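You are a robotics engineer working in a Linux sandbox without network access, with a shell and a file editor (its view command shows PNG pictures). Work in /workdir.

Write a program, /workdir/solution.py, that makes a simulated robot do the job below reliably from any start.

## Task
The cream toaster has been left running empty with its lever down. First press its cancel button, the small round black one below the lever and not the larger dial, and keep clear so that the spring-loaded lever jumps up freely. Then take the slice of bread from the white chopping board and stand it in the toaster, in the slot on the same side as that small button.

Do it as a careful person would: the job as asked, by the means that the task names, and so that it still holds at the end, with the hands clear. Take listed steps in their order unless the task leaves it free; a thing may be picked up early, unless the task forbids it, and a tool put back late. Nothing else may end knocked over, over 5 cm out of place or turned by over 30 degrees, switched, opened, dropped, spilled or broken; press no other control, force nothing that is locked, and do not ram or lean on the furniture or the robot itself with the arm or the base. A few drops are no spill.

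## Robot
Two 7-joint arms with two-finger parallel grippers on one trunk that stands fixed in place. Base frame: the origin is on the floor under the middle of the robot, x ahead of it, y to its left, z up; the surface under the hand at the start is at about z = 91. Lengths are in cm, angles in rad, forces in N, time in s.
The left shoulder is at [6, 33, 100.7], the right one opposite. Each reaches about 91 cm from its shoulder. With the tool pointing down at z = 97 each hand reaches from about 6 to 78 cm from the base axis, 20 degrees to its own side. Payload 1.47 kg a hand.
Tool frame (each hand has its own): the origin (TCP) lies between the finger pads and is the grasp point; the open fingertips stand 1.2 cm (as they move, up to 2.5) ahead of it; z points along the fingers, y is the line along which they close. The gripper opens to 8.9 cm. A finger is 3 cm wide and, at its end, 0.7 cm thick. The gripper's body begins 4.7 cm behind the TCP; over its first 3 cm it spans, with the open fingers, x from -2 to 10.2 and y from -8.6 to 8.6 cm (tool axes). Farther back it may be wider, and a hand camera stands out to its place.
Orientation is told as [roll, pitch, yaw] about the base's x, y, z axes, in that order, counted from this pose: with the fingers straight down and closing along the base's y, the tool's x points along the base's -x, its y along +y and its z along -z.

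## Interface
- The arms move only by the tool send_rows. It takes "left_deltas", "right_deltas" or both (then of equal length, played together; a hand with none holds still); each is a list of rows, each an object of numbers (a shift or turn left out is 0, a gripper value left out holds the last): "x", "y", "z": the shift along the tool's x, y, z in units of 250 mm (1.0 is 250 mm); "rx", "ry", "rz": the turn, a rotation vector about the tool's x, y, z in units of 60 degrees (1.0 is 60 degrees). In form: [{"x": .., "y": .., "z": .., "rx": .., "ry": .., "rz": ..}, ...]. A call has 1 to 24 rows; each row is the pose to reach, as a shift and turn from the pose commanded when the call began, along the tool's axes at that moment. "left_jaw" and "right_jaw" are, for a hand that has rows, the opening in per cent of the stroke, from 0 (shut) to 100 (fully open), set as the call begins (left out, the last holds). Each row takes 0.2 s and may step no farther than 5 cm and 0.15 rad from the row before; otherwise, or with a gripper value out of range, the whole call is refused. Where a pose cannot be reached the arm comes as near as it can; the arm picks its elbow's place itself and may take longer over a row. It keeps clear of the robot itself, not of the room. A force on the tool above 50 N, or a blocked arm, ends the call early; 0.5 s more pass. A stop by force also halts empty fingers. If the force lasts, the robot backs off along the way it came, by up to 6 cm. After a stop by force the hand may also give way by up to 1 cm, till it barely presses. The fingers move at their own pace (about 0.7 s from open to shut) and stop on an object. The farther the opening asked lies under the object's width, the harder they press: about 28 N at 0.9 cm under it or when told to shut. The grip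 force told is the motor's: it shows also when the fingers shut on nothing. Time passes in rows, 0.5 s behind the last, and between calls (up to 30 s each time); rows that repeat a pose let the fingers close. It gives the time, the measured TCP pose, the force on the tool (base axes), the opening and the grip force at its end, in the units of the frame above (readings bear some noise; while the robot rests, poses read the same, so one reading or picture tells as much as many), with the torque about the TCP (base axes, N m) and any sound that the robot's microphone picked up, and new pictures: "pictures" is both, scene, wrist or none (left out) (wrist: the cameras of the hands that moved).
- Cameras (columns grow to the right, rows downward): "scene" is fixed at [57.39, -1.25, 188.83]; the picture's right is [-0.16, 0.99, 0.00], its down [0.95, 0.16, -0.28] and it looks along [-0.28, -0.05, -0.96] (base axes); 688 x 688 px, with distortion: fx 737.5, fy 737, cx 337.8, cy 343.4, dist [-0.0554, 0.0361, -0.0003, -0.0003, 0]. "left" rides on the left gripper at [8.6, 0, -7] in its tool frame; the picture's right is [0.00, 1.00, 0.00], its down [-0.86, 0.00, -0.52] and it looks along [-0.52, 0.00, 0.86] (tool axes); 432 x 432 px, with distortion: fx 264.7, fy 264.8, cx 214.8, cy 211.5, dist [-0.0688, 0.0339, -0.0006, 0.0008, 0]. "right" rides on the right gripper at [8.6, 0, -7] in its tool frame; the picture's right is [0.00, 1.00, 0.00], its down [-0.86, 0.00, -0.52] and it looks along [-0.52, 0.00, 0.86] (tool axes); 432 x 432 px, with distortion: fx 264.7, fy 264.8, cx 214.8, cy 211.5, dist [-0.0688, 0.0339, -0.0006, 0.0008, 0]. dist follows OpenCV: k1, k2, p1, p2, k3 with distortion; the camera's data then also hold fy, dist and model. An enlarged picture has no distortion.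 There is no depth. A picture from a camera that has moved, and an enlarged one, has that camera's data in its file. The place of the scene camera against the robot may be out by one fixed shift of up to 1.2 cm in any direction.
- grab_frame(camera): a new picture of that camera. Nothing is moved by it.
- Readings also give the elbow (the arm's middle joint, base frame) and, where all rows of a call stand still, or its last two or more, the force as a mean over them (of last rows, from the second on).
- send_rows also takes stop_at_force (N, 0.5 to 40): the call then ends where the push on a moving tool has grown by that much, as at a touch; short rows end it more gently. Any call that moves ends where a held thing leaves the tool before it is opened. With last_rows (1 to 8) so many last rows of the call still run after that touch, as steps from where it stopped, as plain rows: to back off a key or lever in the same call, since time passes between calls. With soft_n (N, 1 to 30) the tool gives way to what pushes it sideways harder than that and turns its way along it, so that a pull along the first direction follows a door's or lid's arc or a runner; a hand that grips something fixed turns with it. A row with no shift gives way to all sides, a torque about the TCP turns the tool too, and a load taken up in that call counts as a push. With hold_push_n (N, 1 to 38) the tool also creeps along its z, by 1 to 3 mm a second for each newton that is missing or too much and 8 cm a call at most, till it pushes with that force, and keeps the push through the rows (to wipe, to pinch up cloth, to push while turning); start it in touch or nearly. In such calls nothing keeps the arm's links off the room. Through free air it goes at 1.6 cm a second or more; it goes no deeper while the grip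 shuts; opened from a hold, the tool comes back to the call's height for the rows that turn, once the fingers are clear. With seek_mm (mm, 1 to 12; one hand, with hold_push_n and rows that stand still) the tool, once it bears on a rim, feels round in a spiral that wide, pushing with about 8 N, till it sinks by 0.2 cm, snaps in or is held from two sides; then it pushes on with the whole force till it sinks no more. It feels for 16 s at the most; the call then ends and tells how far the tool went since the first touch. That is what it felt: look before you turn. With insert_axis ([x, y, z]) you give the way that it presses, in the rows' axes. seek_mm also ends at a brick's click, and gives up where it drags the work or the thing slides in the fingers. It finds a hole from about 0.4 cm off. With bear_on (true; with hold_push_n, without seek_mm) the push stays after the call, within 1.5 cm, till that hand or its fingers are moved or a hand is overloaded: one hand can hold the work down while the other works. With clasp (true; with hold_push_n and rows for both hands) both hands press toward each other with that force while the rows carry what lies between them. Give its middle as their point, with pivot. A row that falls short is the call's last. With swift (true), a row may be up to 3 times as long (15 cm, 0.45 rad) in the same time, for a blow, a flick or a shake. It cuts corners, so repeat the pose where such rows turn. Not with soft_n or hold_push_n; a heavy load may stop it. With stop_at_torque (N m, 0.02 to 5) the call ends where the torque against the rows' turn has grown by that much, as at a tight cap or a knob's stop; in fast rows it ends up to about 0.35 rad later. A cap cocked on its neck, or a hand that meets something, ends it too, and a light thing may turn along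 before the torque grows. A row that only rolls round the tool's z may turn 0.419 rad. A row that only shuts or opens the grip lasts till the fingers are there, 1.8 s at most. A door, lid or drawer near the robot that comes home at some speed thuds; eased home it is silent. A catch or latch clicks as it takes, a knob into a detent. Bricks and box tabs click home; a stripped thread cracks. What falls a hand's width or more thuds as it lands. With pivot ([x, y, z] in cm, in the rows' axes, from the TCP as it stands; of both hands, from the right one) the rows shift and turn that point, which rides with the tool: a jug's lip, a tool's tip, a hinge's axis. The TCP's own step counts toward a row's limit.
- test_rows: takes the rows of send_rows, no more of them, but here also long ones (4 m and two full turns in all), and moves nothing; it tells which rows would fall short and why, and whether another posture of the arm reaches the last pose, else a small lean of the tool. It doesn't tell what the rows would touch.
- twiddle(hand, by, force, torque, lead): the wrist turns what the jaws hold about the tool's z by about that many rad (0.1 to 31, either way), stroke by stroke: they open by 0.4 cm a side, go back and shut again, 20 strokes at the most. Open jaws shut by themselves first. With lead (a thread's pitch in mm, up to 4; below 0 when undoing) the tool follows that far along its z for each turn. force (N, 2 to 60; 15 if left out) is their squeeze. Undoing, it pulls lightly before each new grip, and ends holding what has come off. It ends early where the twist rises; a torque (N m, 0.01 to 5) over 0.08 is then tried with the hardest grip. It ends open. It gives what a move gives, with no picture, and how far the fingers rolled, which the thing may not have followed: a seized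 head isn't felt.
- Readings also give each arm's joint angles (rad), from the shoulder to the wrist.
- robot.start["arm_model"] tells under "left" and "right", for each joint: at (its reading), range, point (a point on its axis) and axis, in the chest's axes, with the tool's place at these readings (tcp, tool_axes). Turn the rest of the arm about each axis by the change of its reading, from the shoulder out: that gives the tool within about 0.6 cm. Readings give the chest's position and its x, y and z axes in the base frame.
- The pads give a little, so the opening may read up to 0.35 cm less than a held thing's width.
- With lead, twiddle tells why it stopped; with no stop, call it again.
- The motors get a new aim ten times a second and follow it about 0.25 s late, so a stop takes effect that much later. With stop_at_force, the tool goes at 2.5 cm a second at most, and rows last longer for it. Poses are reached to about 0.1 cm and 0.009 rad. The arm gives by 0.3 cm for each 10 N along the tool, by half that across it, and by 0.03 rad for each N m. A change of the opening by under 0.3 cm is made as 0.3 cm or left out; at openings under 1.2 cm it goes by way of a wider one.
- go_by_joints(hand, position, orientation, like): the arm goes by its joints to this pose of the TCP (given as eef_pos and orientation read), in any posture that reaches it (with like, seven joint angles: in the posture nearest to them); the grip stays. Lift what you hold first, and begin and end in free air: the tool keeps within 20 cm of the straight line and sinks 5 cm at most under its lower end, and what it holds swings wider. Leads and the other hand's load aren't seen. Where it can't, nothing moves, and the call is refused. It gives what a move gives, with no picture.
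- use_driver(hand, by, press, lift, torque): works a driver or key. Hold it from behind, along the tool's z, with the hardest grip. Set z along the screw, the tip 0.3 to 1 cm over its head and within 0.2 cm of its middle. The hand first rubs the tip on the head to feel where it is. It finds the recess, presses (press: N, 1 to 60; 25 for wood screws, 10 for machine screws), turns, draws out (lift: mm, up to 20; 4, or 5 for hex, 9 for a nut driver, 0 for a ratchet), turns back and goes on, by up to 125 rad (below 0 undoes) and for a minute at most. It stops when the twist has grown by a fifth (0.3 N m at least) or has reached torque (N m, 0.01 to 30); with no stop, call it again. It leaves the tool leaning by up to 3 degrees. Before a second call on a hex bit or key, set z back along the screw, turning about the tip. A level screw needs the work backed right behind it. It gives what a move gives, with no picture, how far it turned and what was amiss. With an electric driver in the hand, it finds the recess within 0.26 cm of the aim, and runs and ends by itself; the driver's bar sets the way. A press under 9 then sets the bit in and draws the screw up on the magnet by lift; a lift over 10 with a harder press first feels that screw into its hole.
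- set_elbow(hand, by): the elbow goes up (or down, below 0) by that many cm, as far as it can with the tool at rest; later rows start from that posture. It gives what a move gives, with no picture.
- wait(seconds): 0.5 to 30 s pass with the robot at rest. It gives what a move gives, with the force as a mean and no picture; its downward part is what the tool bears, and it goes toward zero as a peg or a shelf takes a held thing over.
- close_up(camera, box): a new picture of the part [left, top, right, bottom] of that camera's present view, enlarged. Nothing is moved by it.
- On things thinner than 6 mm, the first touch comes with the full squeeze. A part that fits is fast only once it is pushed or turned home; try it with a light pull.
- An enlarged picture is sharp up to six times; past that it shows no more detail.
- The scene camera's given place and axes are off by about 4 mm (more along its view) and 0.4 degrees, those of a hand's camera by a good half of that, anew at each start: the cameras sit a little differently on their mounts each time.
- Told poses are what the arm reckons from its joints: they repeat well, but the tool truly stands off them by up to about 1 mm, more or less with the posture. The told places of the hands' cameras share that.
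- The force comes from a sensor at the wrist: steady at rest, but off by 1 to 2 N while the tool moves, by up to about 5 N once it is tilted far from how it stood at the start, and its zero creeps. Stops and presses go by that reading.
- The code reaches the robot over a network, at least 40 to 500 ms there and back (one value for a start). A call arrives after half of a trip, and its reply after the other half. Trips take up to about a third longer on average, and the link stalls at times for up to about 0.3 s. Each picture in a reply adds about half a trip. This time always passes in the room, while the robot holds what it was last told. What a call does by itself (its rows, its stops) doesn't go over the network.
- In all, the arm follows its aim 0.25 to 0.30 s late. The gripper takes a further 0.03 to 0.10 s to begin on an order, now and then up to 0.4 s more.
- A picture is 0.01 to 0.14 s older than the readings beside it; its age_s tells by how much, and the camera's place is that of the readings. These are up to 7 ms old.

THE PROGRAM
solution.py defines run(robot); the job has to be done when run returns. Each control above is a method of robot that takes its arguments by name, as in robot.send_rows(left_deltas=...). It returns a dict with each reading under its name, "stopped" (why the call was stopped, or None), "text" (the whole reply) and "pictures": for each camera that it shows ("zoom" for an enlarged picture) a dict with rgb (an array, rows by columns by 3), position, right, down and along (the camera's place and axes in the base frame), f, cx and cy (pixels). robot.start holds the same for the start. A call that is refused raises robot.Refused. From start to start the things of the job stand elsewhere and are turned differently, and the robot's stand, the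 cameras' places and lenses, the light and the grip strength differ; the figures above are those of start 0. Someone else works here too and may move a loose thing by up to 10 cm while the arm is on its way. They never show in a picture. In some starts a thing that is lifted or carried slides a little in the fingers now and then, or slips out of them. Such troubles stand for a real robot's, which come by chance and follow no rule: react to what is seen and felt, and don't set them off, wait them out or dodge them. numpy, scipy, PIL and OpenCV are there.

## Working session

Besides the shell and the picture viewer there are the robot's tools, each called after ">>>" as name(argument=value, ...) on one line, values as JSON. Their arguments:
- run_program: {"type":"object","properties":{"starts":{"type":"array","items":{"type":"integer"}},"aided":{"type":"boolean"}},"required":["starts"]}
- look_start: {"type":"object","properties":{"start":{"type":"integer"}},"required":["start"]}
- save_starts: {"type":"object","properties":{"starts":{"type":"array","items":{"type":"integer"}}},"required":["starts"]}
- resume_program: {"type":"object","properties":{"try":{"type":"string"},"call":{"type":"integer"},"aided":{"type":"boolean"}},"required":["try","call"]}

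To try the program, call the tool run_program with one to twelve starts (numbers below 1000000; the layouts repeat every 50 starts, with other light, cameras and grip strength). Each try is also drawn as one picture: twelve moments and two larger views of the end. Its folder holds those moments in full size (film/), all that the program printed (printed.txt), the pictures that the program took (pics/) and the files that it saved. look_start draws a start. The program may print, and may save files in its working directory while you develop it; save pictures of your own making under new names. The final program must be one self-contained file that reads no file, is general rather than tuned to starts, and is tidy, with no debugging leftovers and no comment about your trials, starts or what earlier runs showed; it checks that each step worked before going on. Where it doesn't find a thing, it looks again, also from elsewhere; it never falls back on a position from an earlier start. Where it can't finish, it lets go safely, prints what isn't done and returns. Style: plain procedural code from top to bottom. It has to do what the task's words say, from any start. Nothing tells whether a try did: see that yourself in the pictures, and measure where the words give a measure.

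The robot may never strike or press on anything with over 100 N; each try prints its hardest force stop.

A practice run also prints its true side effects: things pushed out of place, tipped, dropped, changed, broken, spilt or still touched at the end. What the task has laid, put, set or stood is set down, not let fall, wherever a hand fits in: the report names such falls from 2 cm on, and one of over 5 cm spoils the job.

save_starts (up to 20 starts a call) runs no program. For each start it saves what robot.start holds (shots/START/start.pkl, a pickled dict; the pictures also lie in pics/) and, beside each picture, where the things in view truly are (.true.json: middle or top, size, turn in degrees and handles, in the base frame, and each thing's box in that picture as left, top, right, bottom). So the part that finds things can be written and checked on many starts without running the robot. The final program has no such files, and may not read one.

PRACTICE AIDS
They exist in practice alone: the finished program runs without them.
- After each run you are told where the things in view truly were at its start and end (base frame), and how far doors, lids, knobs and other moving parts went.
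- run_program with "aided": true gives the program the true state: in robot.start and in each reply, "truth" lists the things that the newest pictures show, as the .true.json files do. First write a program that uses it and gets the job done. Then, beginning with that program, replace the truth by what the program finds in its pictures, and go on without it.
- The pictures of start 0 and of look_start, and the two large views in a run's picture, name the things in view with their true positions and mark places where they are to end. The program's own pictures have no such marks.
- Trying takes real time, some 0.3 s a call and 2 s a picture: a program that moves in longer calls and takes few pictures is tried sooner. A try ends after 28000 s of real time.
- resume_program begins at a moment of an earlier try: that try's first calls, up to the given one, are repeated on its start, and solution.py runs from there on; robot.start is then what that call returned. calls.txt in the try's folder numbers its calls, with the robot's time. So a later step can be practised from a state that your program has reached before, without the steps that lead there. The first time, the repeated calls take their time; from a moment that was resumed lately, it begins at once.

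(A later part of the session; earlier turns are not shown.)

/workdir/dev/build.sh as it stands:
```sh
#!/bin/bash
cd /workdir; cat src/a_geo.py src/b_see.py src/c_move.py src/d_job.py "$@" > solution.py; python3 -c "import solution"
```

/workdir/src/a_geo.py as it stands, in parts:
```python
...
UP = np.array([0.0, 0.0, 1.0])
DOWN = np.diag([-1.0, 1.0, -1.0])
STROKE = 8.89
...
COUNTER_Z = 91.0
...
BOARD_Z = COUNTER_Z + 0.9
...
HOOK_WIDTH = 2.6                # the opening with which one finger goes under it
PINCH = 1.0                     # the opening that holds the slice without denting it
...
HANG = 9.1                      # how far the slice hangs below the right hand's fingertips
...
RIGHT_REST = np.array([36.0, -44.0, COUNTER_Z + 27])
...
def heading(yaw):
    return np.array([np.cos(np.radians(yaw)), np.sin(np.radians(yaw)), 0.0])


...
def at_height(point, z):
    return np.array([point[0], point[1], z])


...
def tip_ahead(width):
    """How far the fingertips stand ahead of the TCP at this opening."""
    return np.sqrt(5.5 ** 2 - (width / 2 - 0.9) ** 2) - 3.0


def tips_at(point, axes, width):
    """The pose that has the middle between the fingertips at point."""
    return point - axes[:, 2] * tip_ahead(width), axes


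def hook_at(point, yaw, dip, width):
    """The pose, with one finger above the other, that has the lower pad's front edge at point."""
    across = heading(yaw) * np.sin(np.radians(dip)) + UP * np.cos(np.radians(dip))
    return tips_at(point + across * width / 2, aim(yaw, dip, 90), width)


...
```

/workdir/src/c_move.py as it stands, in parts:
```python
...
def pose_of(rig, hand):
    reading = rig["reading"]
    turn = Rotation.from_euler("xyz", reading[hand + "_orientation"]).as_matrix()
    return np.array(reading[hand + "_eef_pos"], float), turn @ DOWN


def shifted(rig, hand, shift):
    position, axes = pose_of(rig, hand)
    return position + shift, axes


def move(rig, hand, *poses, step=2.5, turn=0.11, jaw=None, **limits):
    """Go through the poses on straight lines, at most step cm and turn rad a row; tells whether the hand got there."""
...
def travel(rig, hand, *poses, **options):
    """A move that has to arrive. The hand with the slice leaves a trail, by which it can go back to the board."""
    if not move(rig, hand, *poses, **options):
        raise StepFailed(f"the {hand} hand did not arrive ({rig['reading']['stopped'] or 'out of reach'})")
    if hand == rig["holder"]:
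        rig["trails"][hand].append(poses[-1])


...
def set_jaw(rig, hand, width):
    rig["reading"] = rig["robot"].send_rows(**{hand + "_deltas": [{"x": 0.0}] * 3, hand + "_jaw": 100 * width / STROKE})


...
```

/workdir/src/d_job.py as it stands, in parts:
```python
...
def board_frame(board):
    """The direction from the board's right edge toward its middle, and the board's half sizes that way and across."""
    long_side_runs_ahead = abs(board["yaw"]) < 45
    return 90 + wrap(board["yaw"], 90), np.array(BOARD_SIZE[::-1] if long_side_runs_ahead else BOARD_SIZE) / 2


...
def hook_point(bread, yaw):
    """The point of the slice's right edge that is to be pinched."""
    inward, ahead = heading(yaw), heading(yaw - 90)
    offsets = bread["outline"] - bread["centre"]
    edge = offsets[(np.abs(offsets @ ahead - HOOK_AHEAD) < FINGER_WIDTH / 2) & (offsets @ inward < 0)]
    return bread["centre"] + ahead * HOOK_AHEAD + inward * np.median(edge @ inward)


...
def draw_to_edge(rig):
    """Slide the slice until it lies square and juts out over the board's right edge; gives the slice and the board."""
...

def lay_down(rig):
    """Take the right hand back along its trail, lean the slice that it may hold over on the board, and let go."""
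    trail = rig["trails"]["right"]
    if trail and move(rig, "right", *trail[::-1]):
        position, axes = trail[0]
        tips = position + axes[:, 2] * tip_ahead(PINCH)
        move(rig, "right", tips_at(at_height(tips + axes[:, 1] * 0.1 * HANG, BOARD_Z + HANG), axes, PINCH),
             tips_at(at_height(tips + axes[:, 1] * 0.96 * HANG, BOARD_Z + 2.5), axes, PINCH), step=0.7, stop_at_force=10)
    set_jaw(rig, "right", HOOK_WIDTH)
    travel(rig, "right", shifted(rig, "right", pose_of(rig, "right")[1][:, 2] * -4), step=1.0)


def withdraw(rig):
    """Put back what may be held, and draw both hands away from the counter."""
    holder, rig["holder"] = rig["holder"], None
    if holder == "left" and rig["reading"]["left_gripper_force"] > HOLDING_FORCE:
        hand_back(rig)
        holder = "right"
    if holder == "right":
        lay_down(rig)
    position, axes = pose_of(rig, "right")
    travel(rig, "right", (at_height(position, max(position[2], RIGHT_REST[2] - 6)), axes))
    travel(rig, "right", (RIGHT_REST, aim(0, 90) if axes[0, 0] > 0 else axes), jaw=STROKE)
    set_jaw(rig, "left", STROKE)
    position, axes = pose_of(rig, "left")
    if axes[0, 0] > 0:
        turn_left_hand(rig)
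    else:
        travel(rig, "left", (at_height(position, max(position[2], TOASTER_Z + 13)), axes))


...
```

>>> resume_program(try="029_start1", call=90, aided=true)

```text
start 1: the program crashed; ended at 234 s after 25 calls; force stops 0; side effects: none; picture: runs/034_start1/film.png
truly, at the start (base frame, cm): toaster cancel button middle [44.5, 18.0, 94.8], slid to -0.0 (shut 0.0, open 0.2); slice of bread middle [39.6, -18.5, 92.6]; left toaster slot top [58.2, 17.8, 95.5], turned 0.0 degrees; toaster browning dial middle [44.2, 12.0, 94.8], turned to 100.0 degrees (shut 0.0, open 250.0); toaster middle [58.2, 15.0, 100.5], turned -90.0 degrees; toaster lever middle [55.1, 15.0, 96.1], slid to 7.52 (shut 0.0, open 7.6); chopping board middle [49.5, -18.5, 91.4], turned 87.0 degrees
truly, at the end (base frame, cm): toaster cancel button middle [44.5, 18.0, 94.8], slid to -0.0 (shut 0.0, open 0.2); slice of bread middle [40.7, -26.1, 92.6]; left toaster slot top [58.2, 17.8, 103.0], turned 0.0 degrees; chopping board middle [49.5, -18.5, 91.4], turned 87.0 degrees; toaster lever middle [55.1, 15.0, 103.6], slid to -0.0 (shut 0.0, open 7.6); toaster browning dial middle [44.2, 12.0, 94.8], turned to 100.0 degrees (shut 0.0, open 250.0); toaster middle [58.2, 15.0, 100.5], turned -90.0 degrees
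truly, parts that move: toaster cancel button slides from 0 (shut) to 2 (open) mm: -0 at the start, -0 to 0.4 on the way, -0 at the end; toaster browning dial turns from 0 (shut) to 250 (open) degrees: 100 at the start, 100 to 100 on the way, 100 at the end; toaster lever slides from 0 (shut) to 76 (open) mm: 75.2 at the start, -0 to 75.2 on the way, -0 at the end
2arc tips [ 40.79 -29.62  94.78] bread [ 39.4 -26.4  93.1] w 0.99 g 0.4 [-0.4, 0.0, 0.1]
3arc tips [ 41.03 -27.13  97.73] bread [ 39.6 -25.1  94.4] w 0.99 g 0.2 [-0.2, 0.0, -0.2]
4arc tips [ 41.05 -24.56  99.59] bread [ 39.6 -23.8  95.6] w 0.99 g 0.3 [-0.1, -0.4, 0.0]
5arc tips [ 41.19 -22.4  100.39] bread [ 39.6 -23.1  95.9] w 0.99 g 0.3 [-0.2, -0.4, 0.4]
6open tips [ 41.18 -22.42 100.39] bread [ 40.7 -26.1  92.6] w 2.21 g 0.1 [-0.2, -0.3, 0.4]
7down tips [ 41.15 -22.45  99.44] bread [ 40.7 -26.1  92.6] w 2.21 g 0.2 [-0.3, -0.5, 0.3]
8pinch tips [ 41.15 -22.45  99.46] bread [ 40.7 -26.1  92.6] w 0.99 g 0.1 [0.0, -0.2, 0.1]
9up tips [ 41.19 -22.47 103.46] bread [ 40.7 -26.1  92.6] w 0.99 g 0.1 [-0.3, -0.6, -0.3]
Traceback (most recent call last):
  File "solution.py", line 777, in run
    c = held_crust(rig); print(len(c) * .06, np.round(c[::15], 2))
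  File "solution.py", line 420, in held_crust
    raise StepFailed(f"the slice does not hang in the {hand} hand")
<run_path>.StepFailed: the slice does not hang in the right hand
```

```bash
cd /workdir; cat > dev/f2.py <<'EOF'


VARIANTS = [(1.8, 1.2, (1.0,)), (1.8, 1.2, (1.0, 0.9, 0.8)), (1.8, 1.2, (0.92, 0.82)), (2.3, 1.7, (1.0, 0.9, 0.8))]
def _bread(rig):
    for t in rig["reading"].get("truth") or []:
        if t["name"] == "slice of bread": return np.array(t["centre"], float)
    return np.full(3, np.nan)

def run(robot):
    global OVERHANG
    rig = {"robot": robot, "reading": robot.start, "camera_error": {"right": 0.0}, "holder": None, "trails": {}}
    travel(rig, "right", (RIGHT_REST, DOWN), step=4.0)
    travel(rig, "left", (np.array([36., 25, 125]), DOWN), step=4.0)
    rng = np.random.default_rng(int(abs(robot.start["left_eef_pos"][1]) * 100))
    for v in list(rng.permutation(len(VARIANTS))) + list(rng.permutation(len(VARIANTS))):
        OVERHANG, adv, ladder = VARIANTS[v]
        try:
            bread, board = draw_to_edge(rig)
        except (StepFailed, robot.Refused) as e:
            print("stop", e); return
        b0 = _bread(rig)
        yaw, dip, width = board_frame(board)[0], 34, HOOK_WIDTH
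        inward = heading(yaw)
        edge = at_height(hook_point(bread, yaw), COUNTER_Z)
        half = (bread["centre"] - edge) @ inward
        outside = edge - inward * 0.7
        travel(rig, "right", hook_at(edge - inward * 1.5 + UP * 5, yaw, dip, width), jaw=width)
        if move(rig, "right", hook_at(outside + UP * 1.2, yaw, dip, width), step=0.5, stop_at_force=4):
            move(rig, "right", hook_at(outside + UP * 0.45, yaw, dip, width), step=0.1, stop_at_force=2)
        height = (pose_of(rig, "right")[0] - hook_at(outside, yaw, dip, width)[0])[2]
        under = edge + inward * adv + UP * np.clip(height, 0.68, 0.8)
        move(rig, "right", hook_at(under, yaw, dip, width), step=0.4)
        line = f"V{v} half {half:.1f} push {(_bread(rig)-b0)@inward:.1f}"
        set_jaw(rig, "right", 1.45)
        for pw in ladder:
            set_jaw(rig, "right", pw); r = rig["reading"]
            line += f" [{(_bread(rig)-b0)@inward:.1f} w{r['right_width']} g{r['right_gripper_force']}]"
            if r["right_gripper_force"] > 1.2: break
        rig["holder"], rig["trails"]["right"] = "right", []
        tip = pose_of(rig, "right")[0] - hook_at(np.zeros(3), yaw, dip, PINCH)[0]
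        arc = [hook_at(tip + UP * up + inward * over, yaw, tilt, PINCH) for up, over, tilt in ((2, 0.6, dip), (5, 3, 55), (9, 8, 90), (12, 9, 90))]
        travel(rig, "right", *arc, step=0.9, turn=0.08)
        r = rig["reading"]; p, ax = pose_of(rig, "right"); tips = p + ax[:, 2] * tip_ahead(PINCH)
        print(line, f"| d{half - (tips - _bread(rig))[2]:.2f} w{r['right_width']} g{r['right_gripper_force']}", "MISS" if _bread(rig)[2] < 98.5 else "")
        rig["holder"] = None
        lay_down(rig)
        position, axes = pose_of(rig, "right")
        travel(rig, "right", (at_height(position, max(position[2], RIGHT_REST[2] - 6)), axes))
EOF
dev/build.sh dev/f2.py && echo ok
```

```text
ok
```

>>> run_program(starts=[1,4,19,20,30,38,39,36], aided=true)

```text
start 1: the program ran to its end; ended at 454 s after 200 calls; force stops 0; side effects: none; picture: runs/035_start1/film.png
truly, at the start (base frame, cm): toaster cancel button middle [44.5, 18.0, 94.8], slid to -0.0 (shut 0.0, open 0.2); slice of bread middle [39.6, -18.5, 92.6]; left toaster slot top [58.2, 17.8, 95.5], turned 0.0 degrees; toaster browning dial middle [44.2, 12.0, 94.8], turned to 100.0 degrees (shut 0.0, open 250.0); toaster middle [58.2, 15.0, 100.5], turned -90.0 degrees; toaster lever middle [55.1, 15.0, 96.1], slid to 7.52 (shut 0.0, open 7.6); chopping board middle [49.5, -18.5, 91.4], turned 87.0 degrees
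truly, at the end (base frame, cm): toaster cancel button middle [44.5, 18.0, 94.8], slid to -0.0 (shut 0.0, open 0.2); slice of bread middle [40.8, -28.4, 92.6]; left toaster slot top [58.2, 17.8, 103.0], turned 0.0 degrees; chopping board middle [49.5, -18.5, 91.4], turned 87.0 degrees; toaster lever middle [55.1, 15.0, 103.6], slid to -0.0 (shut 0.0, open 7.6); toaster browning dial middle [44.1, 12.0, 94.8], turned to 100.0 degrees (shut 0.0, open 250.0); toaster middle [58.2, 15.0, 100.5], turned -90.0 degrees
truly, parts that move: toaster cancel button slides from 0 (shut) to 2 (open) mm: -0 at the start, -0 to -0 on the way, -0 at the end; toaster browning dial turns from 0 (shut) to 250 (open) degrees: 100 at the start, 100 to 100 on the way, 100 at the end; toaster lever slides from 0 (shut) to 76 (open) mm: 75.2 at the start, -0 to 75.2 on the way, -0 at the end
V2 half 4.9 push 0.5 [0.8 w0.44 g4.9] | d0.81 w0.32 g4.4 
V1 half 4.8 push 0.0 [0.3 w0.6 g1.9] | d1.30 w0.55 g1.7 
V0 half 4.8 push 0.0 [0.3 w0.99 g0.1] | d-7.14 w0.99 g0.0 MISS
V3 half 4.8 push 0.2 [0.5 w1.03 g0.4] [0.5 w1.13 g0.2] [0.5 w0.85 g0.3] | d-6.97 w0.85 g0.1 MISS
V2 half 4.7 push 0.0 [0.3 w0.87 g0.1] [0.3 w0.87 g0.7] | d-7.13 w0.87 g0.0 MISS
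V1 half 4.7 push 0.0 [0.3 w0.99 g0.3] [0.3 w0.99 g0.4] [0.3 w0.81 g0.2] | d-7.10 w0.81 g0.2 MISS
V3 half 4.7 push 0.0 [0.3 w0.99 g0.1] [0.3 w0.48 g4.4] | d1.82 w0.44 g4.0 
V0 half 4.6 push 0.0 [0.3 w0.92 g0.1] | d-7.17 w0.92 g0.0 MISS

start 4: the program crashed; ended at 182 s after 95 calls; force stops 0; side effects: bread slice1 is still touched; picture: runs/035_start4/film.png
truly, at the start (base frame, cm): toaster cancel button middle [44.5, 18.0, 94.8], slid to -0.0 (shut 0.0, open 0.2); slice of bread middle [42.3, -18.5, 92.6]; left toaster slot top [58.2, 17.8, 95.5], turned 0.0 degrees; chopping board middle [52.2, -18.5, 91.4], turned 87.0 degrees; toaster browning dial middle [44.2, 12.0, 94.8], turned to 100.0 degrees (shut 0.0, open 250.0); toaster middle [58.2, 15.0, 100.5], turned -90.0 degrees; toaster lever middle [55.1, 15.0, 96.1], slid to 7.52 (shut 0.0, open 7.6)
truly, at the end (base frame, cm): toaster cancel button middle [44.5, 18.0, 94.8], slid to -0.0 (shut 0.0, open 0.2); slice of bread middle [42.0, -25.0, 95.1]; left toaster slot top [58.2, 17.8, 103.0], turned 0.0 degrees; chopping board middle [52.2, -18.5, 91.4], turned 87.0 degrees; toaster lever middle [55.1, 15.0, 103.6], slid to -0.0 (shut 0.0, open 7.6); toaster browning dial middle [44.1, 12.0, 94.8], turned to 100.0 degrees (shut 0.0, open 250.0); toaster middle [58.2, 15.0, 100.5], turned -90.0 degrees
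truly, parts that move: toaster cancel button slides from 0 (shut) to 2 (open) mm: -0 at the start, -0 to -0 on the way, -0 at the end; toaster browning dial turns from 0 (shut) to 250 (open) degrees: 100 at the start, 100 to 100 on the way, 100 at the end; toaster lever slides from 0 (shut) to 76 (open) mm: 75.2 at the start, -0 to 75.2 on the way, -0 at the end
V0 half 4.8 push 0.6 [0.9 w1.05 g1.1] | d0.48 w0.99 g0.2 
V3 half 4.8 push 0.9 [1.2 w0.99 g1.5] | d0.66 w0.99 g0.5 
V1 half 4.9 push 0.4 [0.7 w0.99 g1.1] [0.7 w0.53 g4.0] | d0.86 w0.43 g2.8 
Traceback (most recent call last):
  File "solution.py", line 778, in run
    travel(rig, "right", *arc, step=0.9, turn=0.08)
    ~~~~~~^^^^^^^^^^^^^^^^^^^^^^^^^^^^^^^^^^^^^^^^^
  File "solution.py", line 381, in travel
    raise StepFailed(f"the {hand} hand did not arrive ({rig['reading']['stopped'] or 'out of reach'})")
<run_path>.StepFailed: the right hand did not arrive (stopped in row 11 (right hand): the held thing left the tool; the commanded pose is now the measured one)

start 19: the program crashed; ended at 94 s after 47 calls; force stops 0; side effects: bread slice1 is still touched; picture: runs/035_start19/film.png
truly, at the start (base frame, cm): toaster cancel button middle [49.5, 13.0, 94.8], slid to -0.0 (shut 0.0, open 0.2); slice of bread middle [52.6, -17.4, 92.6]; toaster browning dial middle [49.2, 7.0, 94.8], turned to 100.0 degrees (shut 0.0, open 250.0); toaster middle [63.2, 10.0, 100.5], turned -90.0 degrees; toaster lever middle [60.1, 10.0, 96.1], slid to 7.52 (shut 0.0, open 7.6); chopping board middle [62.5, -17.4, 91.4], turned 87.0 degrees
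truly, at the end (base frame, cm): toaster cancel button middle [49.5, 13.0, 94.8], slid to -0.0 (shut 0.0, open 0.2); slice of bread middle [52.1, -23.7, 95.4]; chopping board middle [62.5, -17.4, 91.4], turned 87.0 degrees; toaster browning dial middle [49.2, 7.0, 94.8], turned to 100.0 degrees (shut 0.0, open 250.0); toaster lever middle [60.1, 10.0, 96.1], slid to 7.52 (shut 0.0, open 7.6); toaster middle [63.2, 10.0, 100.5], turned -90.0 degrees
truly, parts that move: toaster cancel button slides from 0 (shut) to 2 (open) mm: -0 at the start, -0 to -0 on the way, -0 at the end; toaster browning dial turns from 0 (shut) to 250 (open) degrees: 100 at the start, 100 to 100 on the way, 100 at the end; toaster lever slides from 0 (shut) to 76 (open) mm: 75.2 at the start, 75.2 to 75.2 on the way, 75.2 at the end
V1 half 4.8 push 0.6 [0.9 w0.96 g0.9] [0.9 w0.96 g0.8] [0.9 w0.36 g5.4] | d0.91 w0.28 g5.0 
Traceback (most recent call last):
  File "solution.py", line 778, in run
    travel(rig, "right", *arc, step=0.9, turn=0.08)
    ~~~~~~^^^^^^^^^^^^^^^^^^^^^^^^^^^^^^^^^^^^^^^^^
  File "solution.py", line 381, in travel
    raise StepFailed(f"the {hand} hand did not arrive ({rig['reading']['stopped'] or 'out of reach'})")
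<run_path>.StepFailed: the right hand did not arrive (stopped in row 11 (right hand): the held thing left the tool; the commanded pose is now the measured one)

start 20: the program ran to its end; ended at 115 s after 56 calls; force stops 0; side effects: none; picture: runs/035_start20/film.png
truly, at the start (base frame, cm): toaster cancel button middle [49.5, 18.0, 94.8], slid to -0.0 (shut 0.0, open 0.2); slice of bread middle [39.9, -18.5, 92.6]; left toaster slot top [63.2, 17.8, 95.5], turned 0.0 degrees; toaster browning dial middle [49.2, 12.0, 94.8], turned to 100.0 degrees (shut 0.0, open 250.0); chopping board middle [49.8, -18.5, 91.4], turned 87.0 degrees; toaster lever middle [60.1, 15.0, 96.1], slid to 7.52 (shut 0.0, open 7.6); toaster middle [63.2, 15.0, 100.5], turned -90.0 degrees
truly, at the end (base frame, cm): toaster cancel button middle [49.5, 18.0, 94.8], slid to -0.0 (shut 0.0, open 0.2); slice of bread middle [33.2, -31.5, 92.1]; left toaster slot top [63.2, 17.8, 103.0], turned 0.0 degrees; chopping board middle [49.8, -18.5, 91.4], turned 87.0 degrees; toaster lever middle [60.1, 15.0, 103.6], slid to -0.0 (shut 0.0, open 7.6); toaster browning dial middle [49.1, 12.0, 94.8], turned to 100.0 degrees (shut 0.0, open 250.0); toaster middle [63.2, 15.0, 100.5], turned -90.0 degrees
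truly, parts that move: toaster cancel button slides from 0 (shut) to 2 (open) mm: -0 at the start, -0 to -0 on the way, -0 at the end; toaster browning dial turns from 0 (shut) to 250 (open) degrees: 100 at the start, 100 to 100 on the way, 100 at the end; toaster lever slides from 0 (shut) to 76 (open) mm: 75.2 at the start, -0 to 75.2 on the way, -0 at the end
V3 half 4.9 push 0.9 [1.4 w1.04 g1.1] [1.3 w0.52 g3.1] | d0.86 w0.44 g2.2 
V2 half 4.7 push 0.0 [0.2 w0.52 g3.6] | d1.56 w0.48 g2.8 
stop the slice does not lie on the board

start 30: the program crashed; ended at 38 s after 21 calls; force stops 0; side effects: bread slice1 is still touched; picture: runs/035_start30/film.png
truly, at the start (base frame, cm): toaster cancel button middle [44.5, 13.0, 94.8], slid to -0.0 (shut 0.0, open 0.2); slice of bread middle [51.4, -23.5, 92.6]; left toaster slot top [58.2, 12.8, 95.5], turned 0.0 degrees; toaster browning dial middle [44.2, 7.0, 94.8], turned to 100.0 degrees (shut 0.0, open 250.0); toaster lever middle [55.1, 10.0, 96.1], slid to 7.52 (shut 0.0, open 7.6); toaster middle [58.2, 10.0, 100.5], turned -90.0 degrees; chopping board middle [61.3, -23.5, 91.4], turned 87.0 degrees
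truly, at the end (base frame, cm): toaster cancel button middle [44.5, 13.0, 94.8], slid to -0.0 (shut 0.0, open 0.2); slice of bread middle [50.9, -29.7, 94.2]; left toaster slot top [58.2, 12.8, 95.5], turned 0.0 degrees; chopping board middle [61.3, -23.5, 91.4], turned 87.0 degrees; island chest top drawer middle [51.0, -16.6, 78.5], slid to 0.0 (shut 0.0, open 44.0); toaster browning dial middle [44.2, 7.0, 94.8], turned to 100.0 degrees (shut 0.0, open 250.0); toaster middle [58.2, 10.0, 100.5], turned -90.0 degrees; toaster lever middle [55.1, 10.0, 96.1], slid to 7.52 (shut 0.0, open 7.6)
truly, parts that move: toaster cancel button slides from 0 (shut) to 2 (open) mm: -0 at the start, -0 to -0 on the way, -0 at the end; toaster browning dial turns from 0 (shut) to 250 (open) degrees: 100 at the start, 100 to 100 on the way, 100 at the end; toaster lever slides from 0 (shut) to 76 (open) mm: 75.2 at the start, 75.2 to 75.2 on the way, 75.2 at the end; island chest top drawer slides from 0 (shut) to 440 (open) mm: 0 at the start, 0 to 0 on the way, 0 at the end
Traceback (most recent call last):
  File "solution.py", line 778, in run
    travel(rig, "right", *arc, step=0.9, turn=0.08)
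    ~~~~~~^^^^^^^^^^^^^^^^^^^^^^^^^^^^^^^^^^^^^^^^^
  File "solution.py", line 381, in travel
    raise StepFailed(f"the {hand} hand did not arrive ({rig['reading']['stopped'] or 'out of reach'})")
<run_path>.StepFailed: the right hand did not arrive (stopped in row 9 (right hand): the held thing left the tool; the commanded pose is now the measured one)

start 38: the program ran to its end; ended at 444 s after 195 calls; force stops 0; side effects: none; picture: runs/035_start38/film.png
truly, at the start (base frame, cm): toaster cancel button middle [44.5, 23.0, 94.8], slid to -0.0 (shut 0.0, open 0.2); slice of bread middle [32.5, -13.5, 92.6]; chopping board middle [42.4, -13.5, 91.4], turned 87.0 degrees; toaster browning dial middle [44.2, 17.0, 94.8], turned to 100.0 degrees (shut 0.0, open 250.0); toaster middle [58.2, 20.0, 100.5], turned -90.0 degrees; toaster lever middle [55.1, 20.0, 96.1], slid to 7.52 (shut 0.0, open 7.6)
truly, at the end (base frame, cm): toaster cancel button middle [44.5, 23.0, 94.8], slid to -0.0 (shut 0.0, open 0.2); slice of bread middle [32.8, -22.7, 92.6]; left toaster slot top [58.2, 22.8, 103.0], turned 0.0 degrees; chopping board middle [42.4, -13.5, 91.4], turned 87.0 degrees; toaster lever middle [55.1, 20.0, 103.6], slid to -0.0 (shut 0.0, open 7.6); toaster browning dial middle [44.1, 17.0, 94.8], turned to 100.0 degrees (shut 0.0, open 250.0); toaster middle [58.2, 20.0, 100.5], turned -90.0 degrees
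truly, parts that move: toaster cancel button slides from 0 (shut) to 2 (open) mm: -0 at the start, -0 to -0 on the way, -0 at the end; toaster browning dial turns from 0 (shut) to 250 (open) degrees: 100 at the start, 100 to 100 on the way, 100 at the end; toaster lever slides from 0 (shut) to 76 (open) mm: 75.2 at the start, -0 to 75.2 on the way, -0 at the end; island chest top drawer slides from 0 (shut) to 440 (open) mm: 0 at the start, 0 to 0 on the way, 0 at the end
V2 half 4.8 push 0.5 [0.8 w0.68 g2.1] | d0.79 w0.65 g1.6 
V1 half 4.7 push 0.2 [0.5 w1.01 g0.5] [0.5 w0.52 g3.5] | d1.11 w0.43 g3.2 
V0 half 4.6 push 0.0 [0.3 w0.92 g0.3] | d-7.21 w0.92 g0.0 MISS
V3 half 4.6 push 0.2 [0.5 w0.92 g0.5] [0.5 w0.92 g0.1] [0.5 w0.43 g5.6] | d1.70 w0.4 g5.3 
V3 half 4.6 push 0.1 [0.5 w0.95 g0.4] [0.5 w0.95 g0.3] [0.5 w0.95 g0.2] | d1.46 w0.43 g4.0 
V2 half 4.6 push 0.0 [0.2 w0.95 g0.1] [0.2 w0.95 g0.1] | d1.22 w0.4 g4.2 
V0 half 4.6 push 0.0 [0.2 w0.92 g0.3] | d-7.15 w0.92 g0.0 MISS
V1 half 4.5 push 0.0 [0.2 w0.92 g0.0] [0.2 w0.92 g0.0] [0.2 w0.36 g6.1] | d1.30 w0.32 g5.8

start 39: the program ran to its end; ended at 315 s after 151 calls; force stops 0; side effects: bread slice1 on the floor; picture: runs/035_start39/film.png
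truly, at the start (base frame, cm): toaster cancel button middle [44.5, 18.0, 94.8], slid to -0.0 (shut 0.0, open 0.2); slice of bread middle [37.3, -18.5, 92.6]; left toaster slot top [58.2, 17.8, 95.5], turned 0.0 degrees; toaster browning dial middle [44.2, 12.0, 94.8], turned to 100.0 degrees (shut 0.0, open 250.0); chopping board middle [47.2, -18.5, 91.4], turned 87.0 degrees; toaster middle [58.2, 15.0, 100.5], turned -90.0 degrees; toaster lever middle [55.1, 15.0, 96.1], slid to 7.52 (shut 0.0, open 7.6)
truly, at the end (base frame, cm): toaster cancel button middle [44.5, 18.0, 94.8], slid to -0.0 (shut 0.0, open 0.2); slice of bread middle [65.9, -70.6, 0.7]; left toaster slot top [58.2, 17.8, 103.0], turned 0.0 degrees; chopping board middle [47.2, -18.5, 91.4], turned 87.0 degrees; toaster lever middle [55.1, 15.0, 103.6], slid to -0.0 (shut 0.0, open 7.6); toaster browning dial middle [44.1, 12.0, 94.8], turned to 100.0 degrees (shut 0.0, open 250.0); toaster middle [58.2, 15.0, 100.5], turned -90.0 degrees
truly, parts that move: toaster cancel button slides from 0 (shut) to 2 (open) mm: -0 at the start, -0 to -0 on the way, -0 at the end; toaster browning dial turns from 0 (shut) to 250 (open) degrees: 100 at the start, 100 to 100 on the way, 100 at the end; toaster lever slides from 0 (shut) to 76 (open) mm: 75.2 at the start, -0 to 75.2 on the way, -0 at the end
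V2 half 4.9 push 0.4 [0.7 w0.89 g1.3] | d0.78 w0.89 g1.0 
V3 half 4.9 push 0.7 [1.0 w0.97 g1.1] [1.0 w0.97 g0.8] [1.0 w0.41 g5.2] | d1.07 w0.32 g5.0 
V0 half 4.7 push 0.0 [0.3 w1.0 g0.3] | d-7.06 w1.0 g0.1 MISS
V1 half 4.7 push 0.0 [0.2 w1.0 g0.2] [0.2 w0.43 g4.1] | d1.37 w0.41 g4.1 
V2 half 4.7 push 0.0 [0.1 w0.92 g0.2] [0.1 w0.92 g0.0] | d1.22 w0.27 g6.3 
stop the slice was not found on the board

start 36: the program ran to its end; ended at 342 s after 173 calls; force stops 0; side effects: none; picture: runs/035_start36/film.png
truly, at the start (base frame, cm): toaster cancel button middle [49.5, 18.0, 94.8], slid to -0.0 (shut 0.0, open 0.2); slice of bread middle [52.6, -23.5, 92.6]; left toaster slot top [63.2, 17.8, 95.5], turned 0.0 degrees; toaster browning dial middle [49.2, 12.0, 94.8], turned to 100.0 degrees (shut 0.0, open 250.0); toaster middle [63.2, 15.0, 100.5], turned -90.0 degrees; toaster lever middle [60.1, 15.0, 96.1], slid to 7.52 (shut 0.0, open 7.6)
truly, at the end (base frame, cm): toaster cancel button middle [49.5, 18.0, 94.8], slid to -0.0 (shut 0.0, open 0.2); slice of bread middle [53.3, -32.4, 92.6]; left toaster slot top [63.2, 17.8, 103.0], turned 0.0 degrees; chopping board middle [62.5, -23.5, 91.4], turned 87.0 degrees; toaster lever middle [60.1, 15.0, 103.6], slid to -0.0 (shut 0.0, open 7.6); toaster browning dial middle [49.1, 12.0, 94.8], turned to 100.0 degrees (shut 0.0, open 250.0); toaster middle [63.2, 15.0, 100.5], turned -90.0 degrees
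truly, parts that move: toaster cancel button slides from 0 (shut) to 2 (open) mm: -0 at the start, -0 to -0 on the way, -0 at the end; toaster browning dial turns from 0 (shut) to 250 (open) degrees: 100 at the start, 100 to 100 on the way, 100 at the end; toaster lever slides from 0 (shut) to 76 (open) mm: 75.2 at the start, -0 to 75.2 on the way, -0 at the end
V3 half 5.0 push 0.9 [1.2 w1.05 g0.7] [1.2 w0.56 g2.7] | d1.04 w0.43 g3.2 
V2 half 4.8 push 0.0 [0.3 w0.68 g1.5] | d1.51 w0.68 g1.2 
V1 half 4.7 push 0.0 [0.2 w0.99 g0.1] [0.2 w0.47 g4.5] | d1.60 w0.43 g3.6 
V0 half 4.8 push 0.0 [0.2 w0.96 g0.4] | d-6.91 w0.96 g0.1 MISS
V1 half 4.8 push 0.0 [0.2 w0.99 g0.0] [0.2 w0.99 g0.2] [0.2 w0.81 g0.4] | d-6.93 w0.78 g0.2 MISS
V0 half 4.7 push 0.0 [0.2 w0.93 g0.2] | d-6.97 w0.93 g0.1 MISS
V3 half 4.7 push 0.0 [0.2 w0.96 g0.6] [0.2 w0.96 g0.4] [0.2 w0.47 g5.0] | d1.96 w0.4 g4.8 
V2 half 4.7 push 0.0 [0.1 w0.96 g0.1] [0.1 w0.96 g0.0] | d1.31 w0.31 g5.8
```

View /workdir/runs/035_start20/film.png

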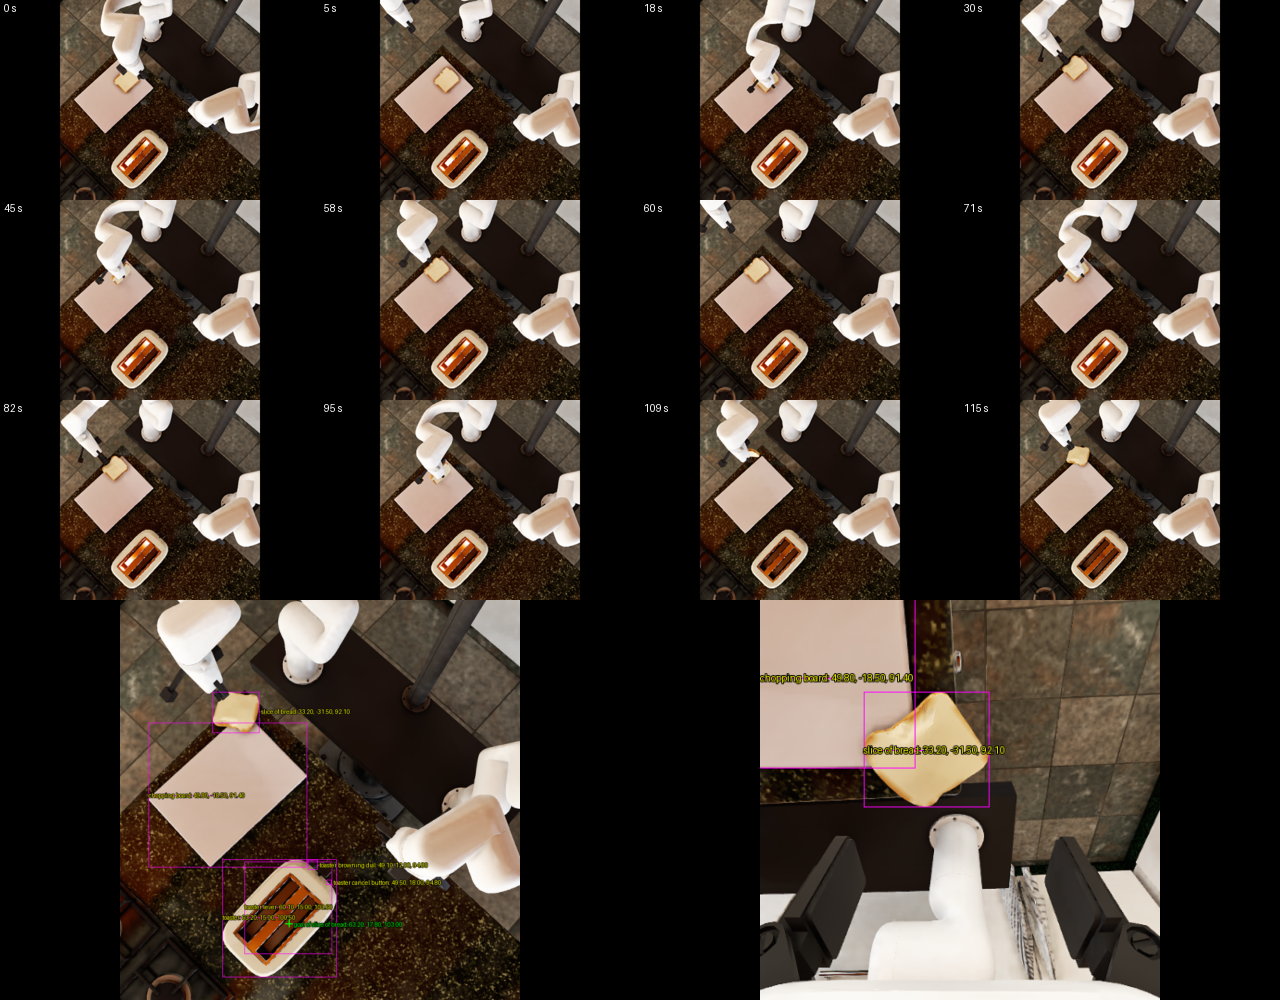

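```bash
cd /workdir; ls runs/035_start39/pics | tail -22; sed -n 120,151p runs/035_start39/calls.txt | tr '\n' ';'; ls runs/035_start20/pics; sed -n 35,56p runs/035_start20/calls.txt | tr '\n' ';'
```

```text
140_right.json
140_right.png
158_scene.json
158_scene.png
161_right.json
161_right.png
163_scene.json
163_scene.png
166_right.json
166_right.png
168_scene.json
168_scene.png
171_right.json
171_right.png
173_scene.json
173_scene.png
176_right.json
176_right.png
178_scene.json
178_scene.png
181_right.json
181_right.png
120 253.9 s send_rows;121 259.4 s send_rows;122 260.7 s send_rows;123 267.3 s send_rows;124 269.0 s send_rows;125 270.8 s send_rows;126 272.9 s send_rows;127 274.8 s send_rows;128 275.2 s grab_frame;129 278.2 s go_by_joints;130 279.5 s send_rows;131 279.9 s grab_frame;132 282.8 s send_rows;133 283.2 s grab_frame;134 286.1 s go_by_joints;135 287.4 s send_rows;136 287.7 s grab_frame;137 290.8 s send_rows;138 291.2 s grab_frame;139 294.8 s go_by_joints;140 296.9 s send_rows;141 297.3 s grab_frame;142 300.2 s send_rows;143 300.5 s grab_frame;144 304.3 s go_by_joints;145 306.4 s send_rows;146 306.8 s grab_frame;147 310.0 s send_rows;148 310.3 s grab_frame;149 313.1 s go_by_joints;150 314.5 s send_rows;151 314.9 s grab_frame;000_left.json
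000_left.png
000_right.json
000_right.png
000_scene.json
000_scene.png
005_scene.json
005_scene.png
009_right.json
009_right.png
011_right.json
011_right.png
018_right.json
018_right.png
038_scene.json
038_scene.png
042_right.json
042_right.png
044_right.json
044_right.png
050_right.json
050_right.png
070_scene.json
070_scene.png
073_right.json
073_right.png
35 71.2 s send_rows;36 72.7 s send_rows;37 74.0 s send_rows;38 76.0 s send_rows;39 76.2 s grab_frame;40 79.5 s send_rows;41 82.0 s send_rows;42 84.4 s send_rows;43 86.4 s send_rows;44 88.0 s send_rows;45 89.8 s send_rows;46 95.2 s send_rows;47 96.4 s send_rows;48 102.9 s send_rows;49 104.5 s send_rows;50 106.5 s send_rows;51 108.5 s send_rows;52 110.5 s send_rows;53 110.8 s grab_frame;54 113.6 s go_by_joints;55 114.8 s send_rows;56 115.1 s grab_frame;
```

```bash
cd /workdir; python3 - <<'EOF'
s=open('src/d_job.py').read()
old=s[s.index("def lay_down(rig):"):s.index("def withdraw(rig):")]
new='''def lay_down(rig):
    """Take the right hand back along its trail, lean the slice that it may hold over on the board, and let go."""
    trail = rig["trails"]["right"]
    upright = trail and move(rig, "right", *trail[::-1])
    if upright:
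        position, axes = trail[0]
        tips = position + axes[:, 2] * tip_ahead(PINCH)
        move(rig, "right", tips_at(at_height(tips + axes[:, 1] * 0.1 * HANG, BOARD_Z + HANG), axes, PINCH),
             tips_at(at_height(tips + axes[:, 1] * 0.96 * HANG, BOARD_Z + 2.5), axes, PINCH), step=0.7, stop_at_force=10)
    set_jaw(rig, "right", HOOK_WIDTH)
    if upright:
        set_jaw(rig, "right", STROKE)
    travel(rig, "right", shifted(rig, "right", pose_of(rig, "right")[1][:, 2] * -4), step=1.0)


'''
open('src/d_job.py','w').write(s.replace(old,new))
s=open('dev/f2.py').read()
s=s.replace("VARIANTS = [(1.8, 1.2, (1.0,)), (1.8, 1.2, (1.0, 0.9, 0.8)), (1.8, 1.2, (0.92, 0.82)), (2.3, 1.7, (1.0, 0.9, 0.8))]","VARIANTS = [(2.1, 1.5, (1.0,)), (2.5, 2.0, (1.0,)), (2.9, 2.4, (1.0,))]")
s=s.replace("for v in list(rng.permutation(len(VARIANTS))) + list(rng.permutation(len(VARIANTS))):","for v in (0, 1, 2, 2, 1):")
s=s.replace('''        travel(rig, "right", *arc, step=0.9, turn=0.08)
''','''        if not move(rig, "right", *arc, step=0.9, turn=0.08): line += " STOP"
        travel(rig, "right", arc[-1], step=0.9, turn=0.08)
''')
open('dev/f2.py','w').write(s)
EOF
dev/build.sh dev/f2.py && echo ok
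```

```text
ok
```

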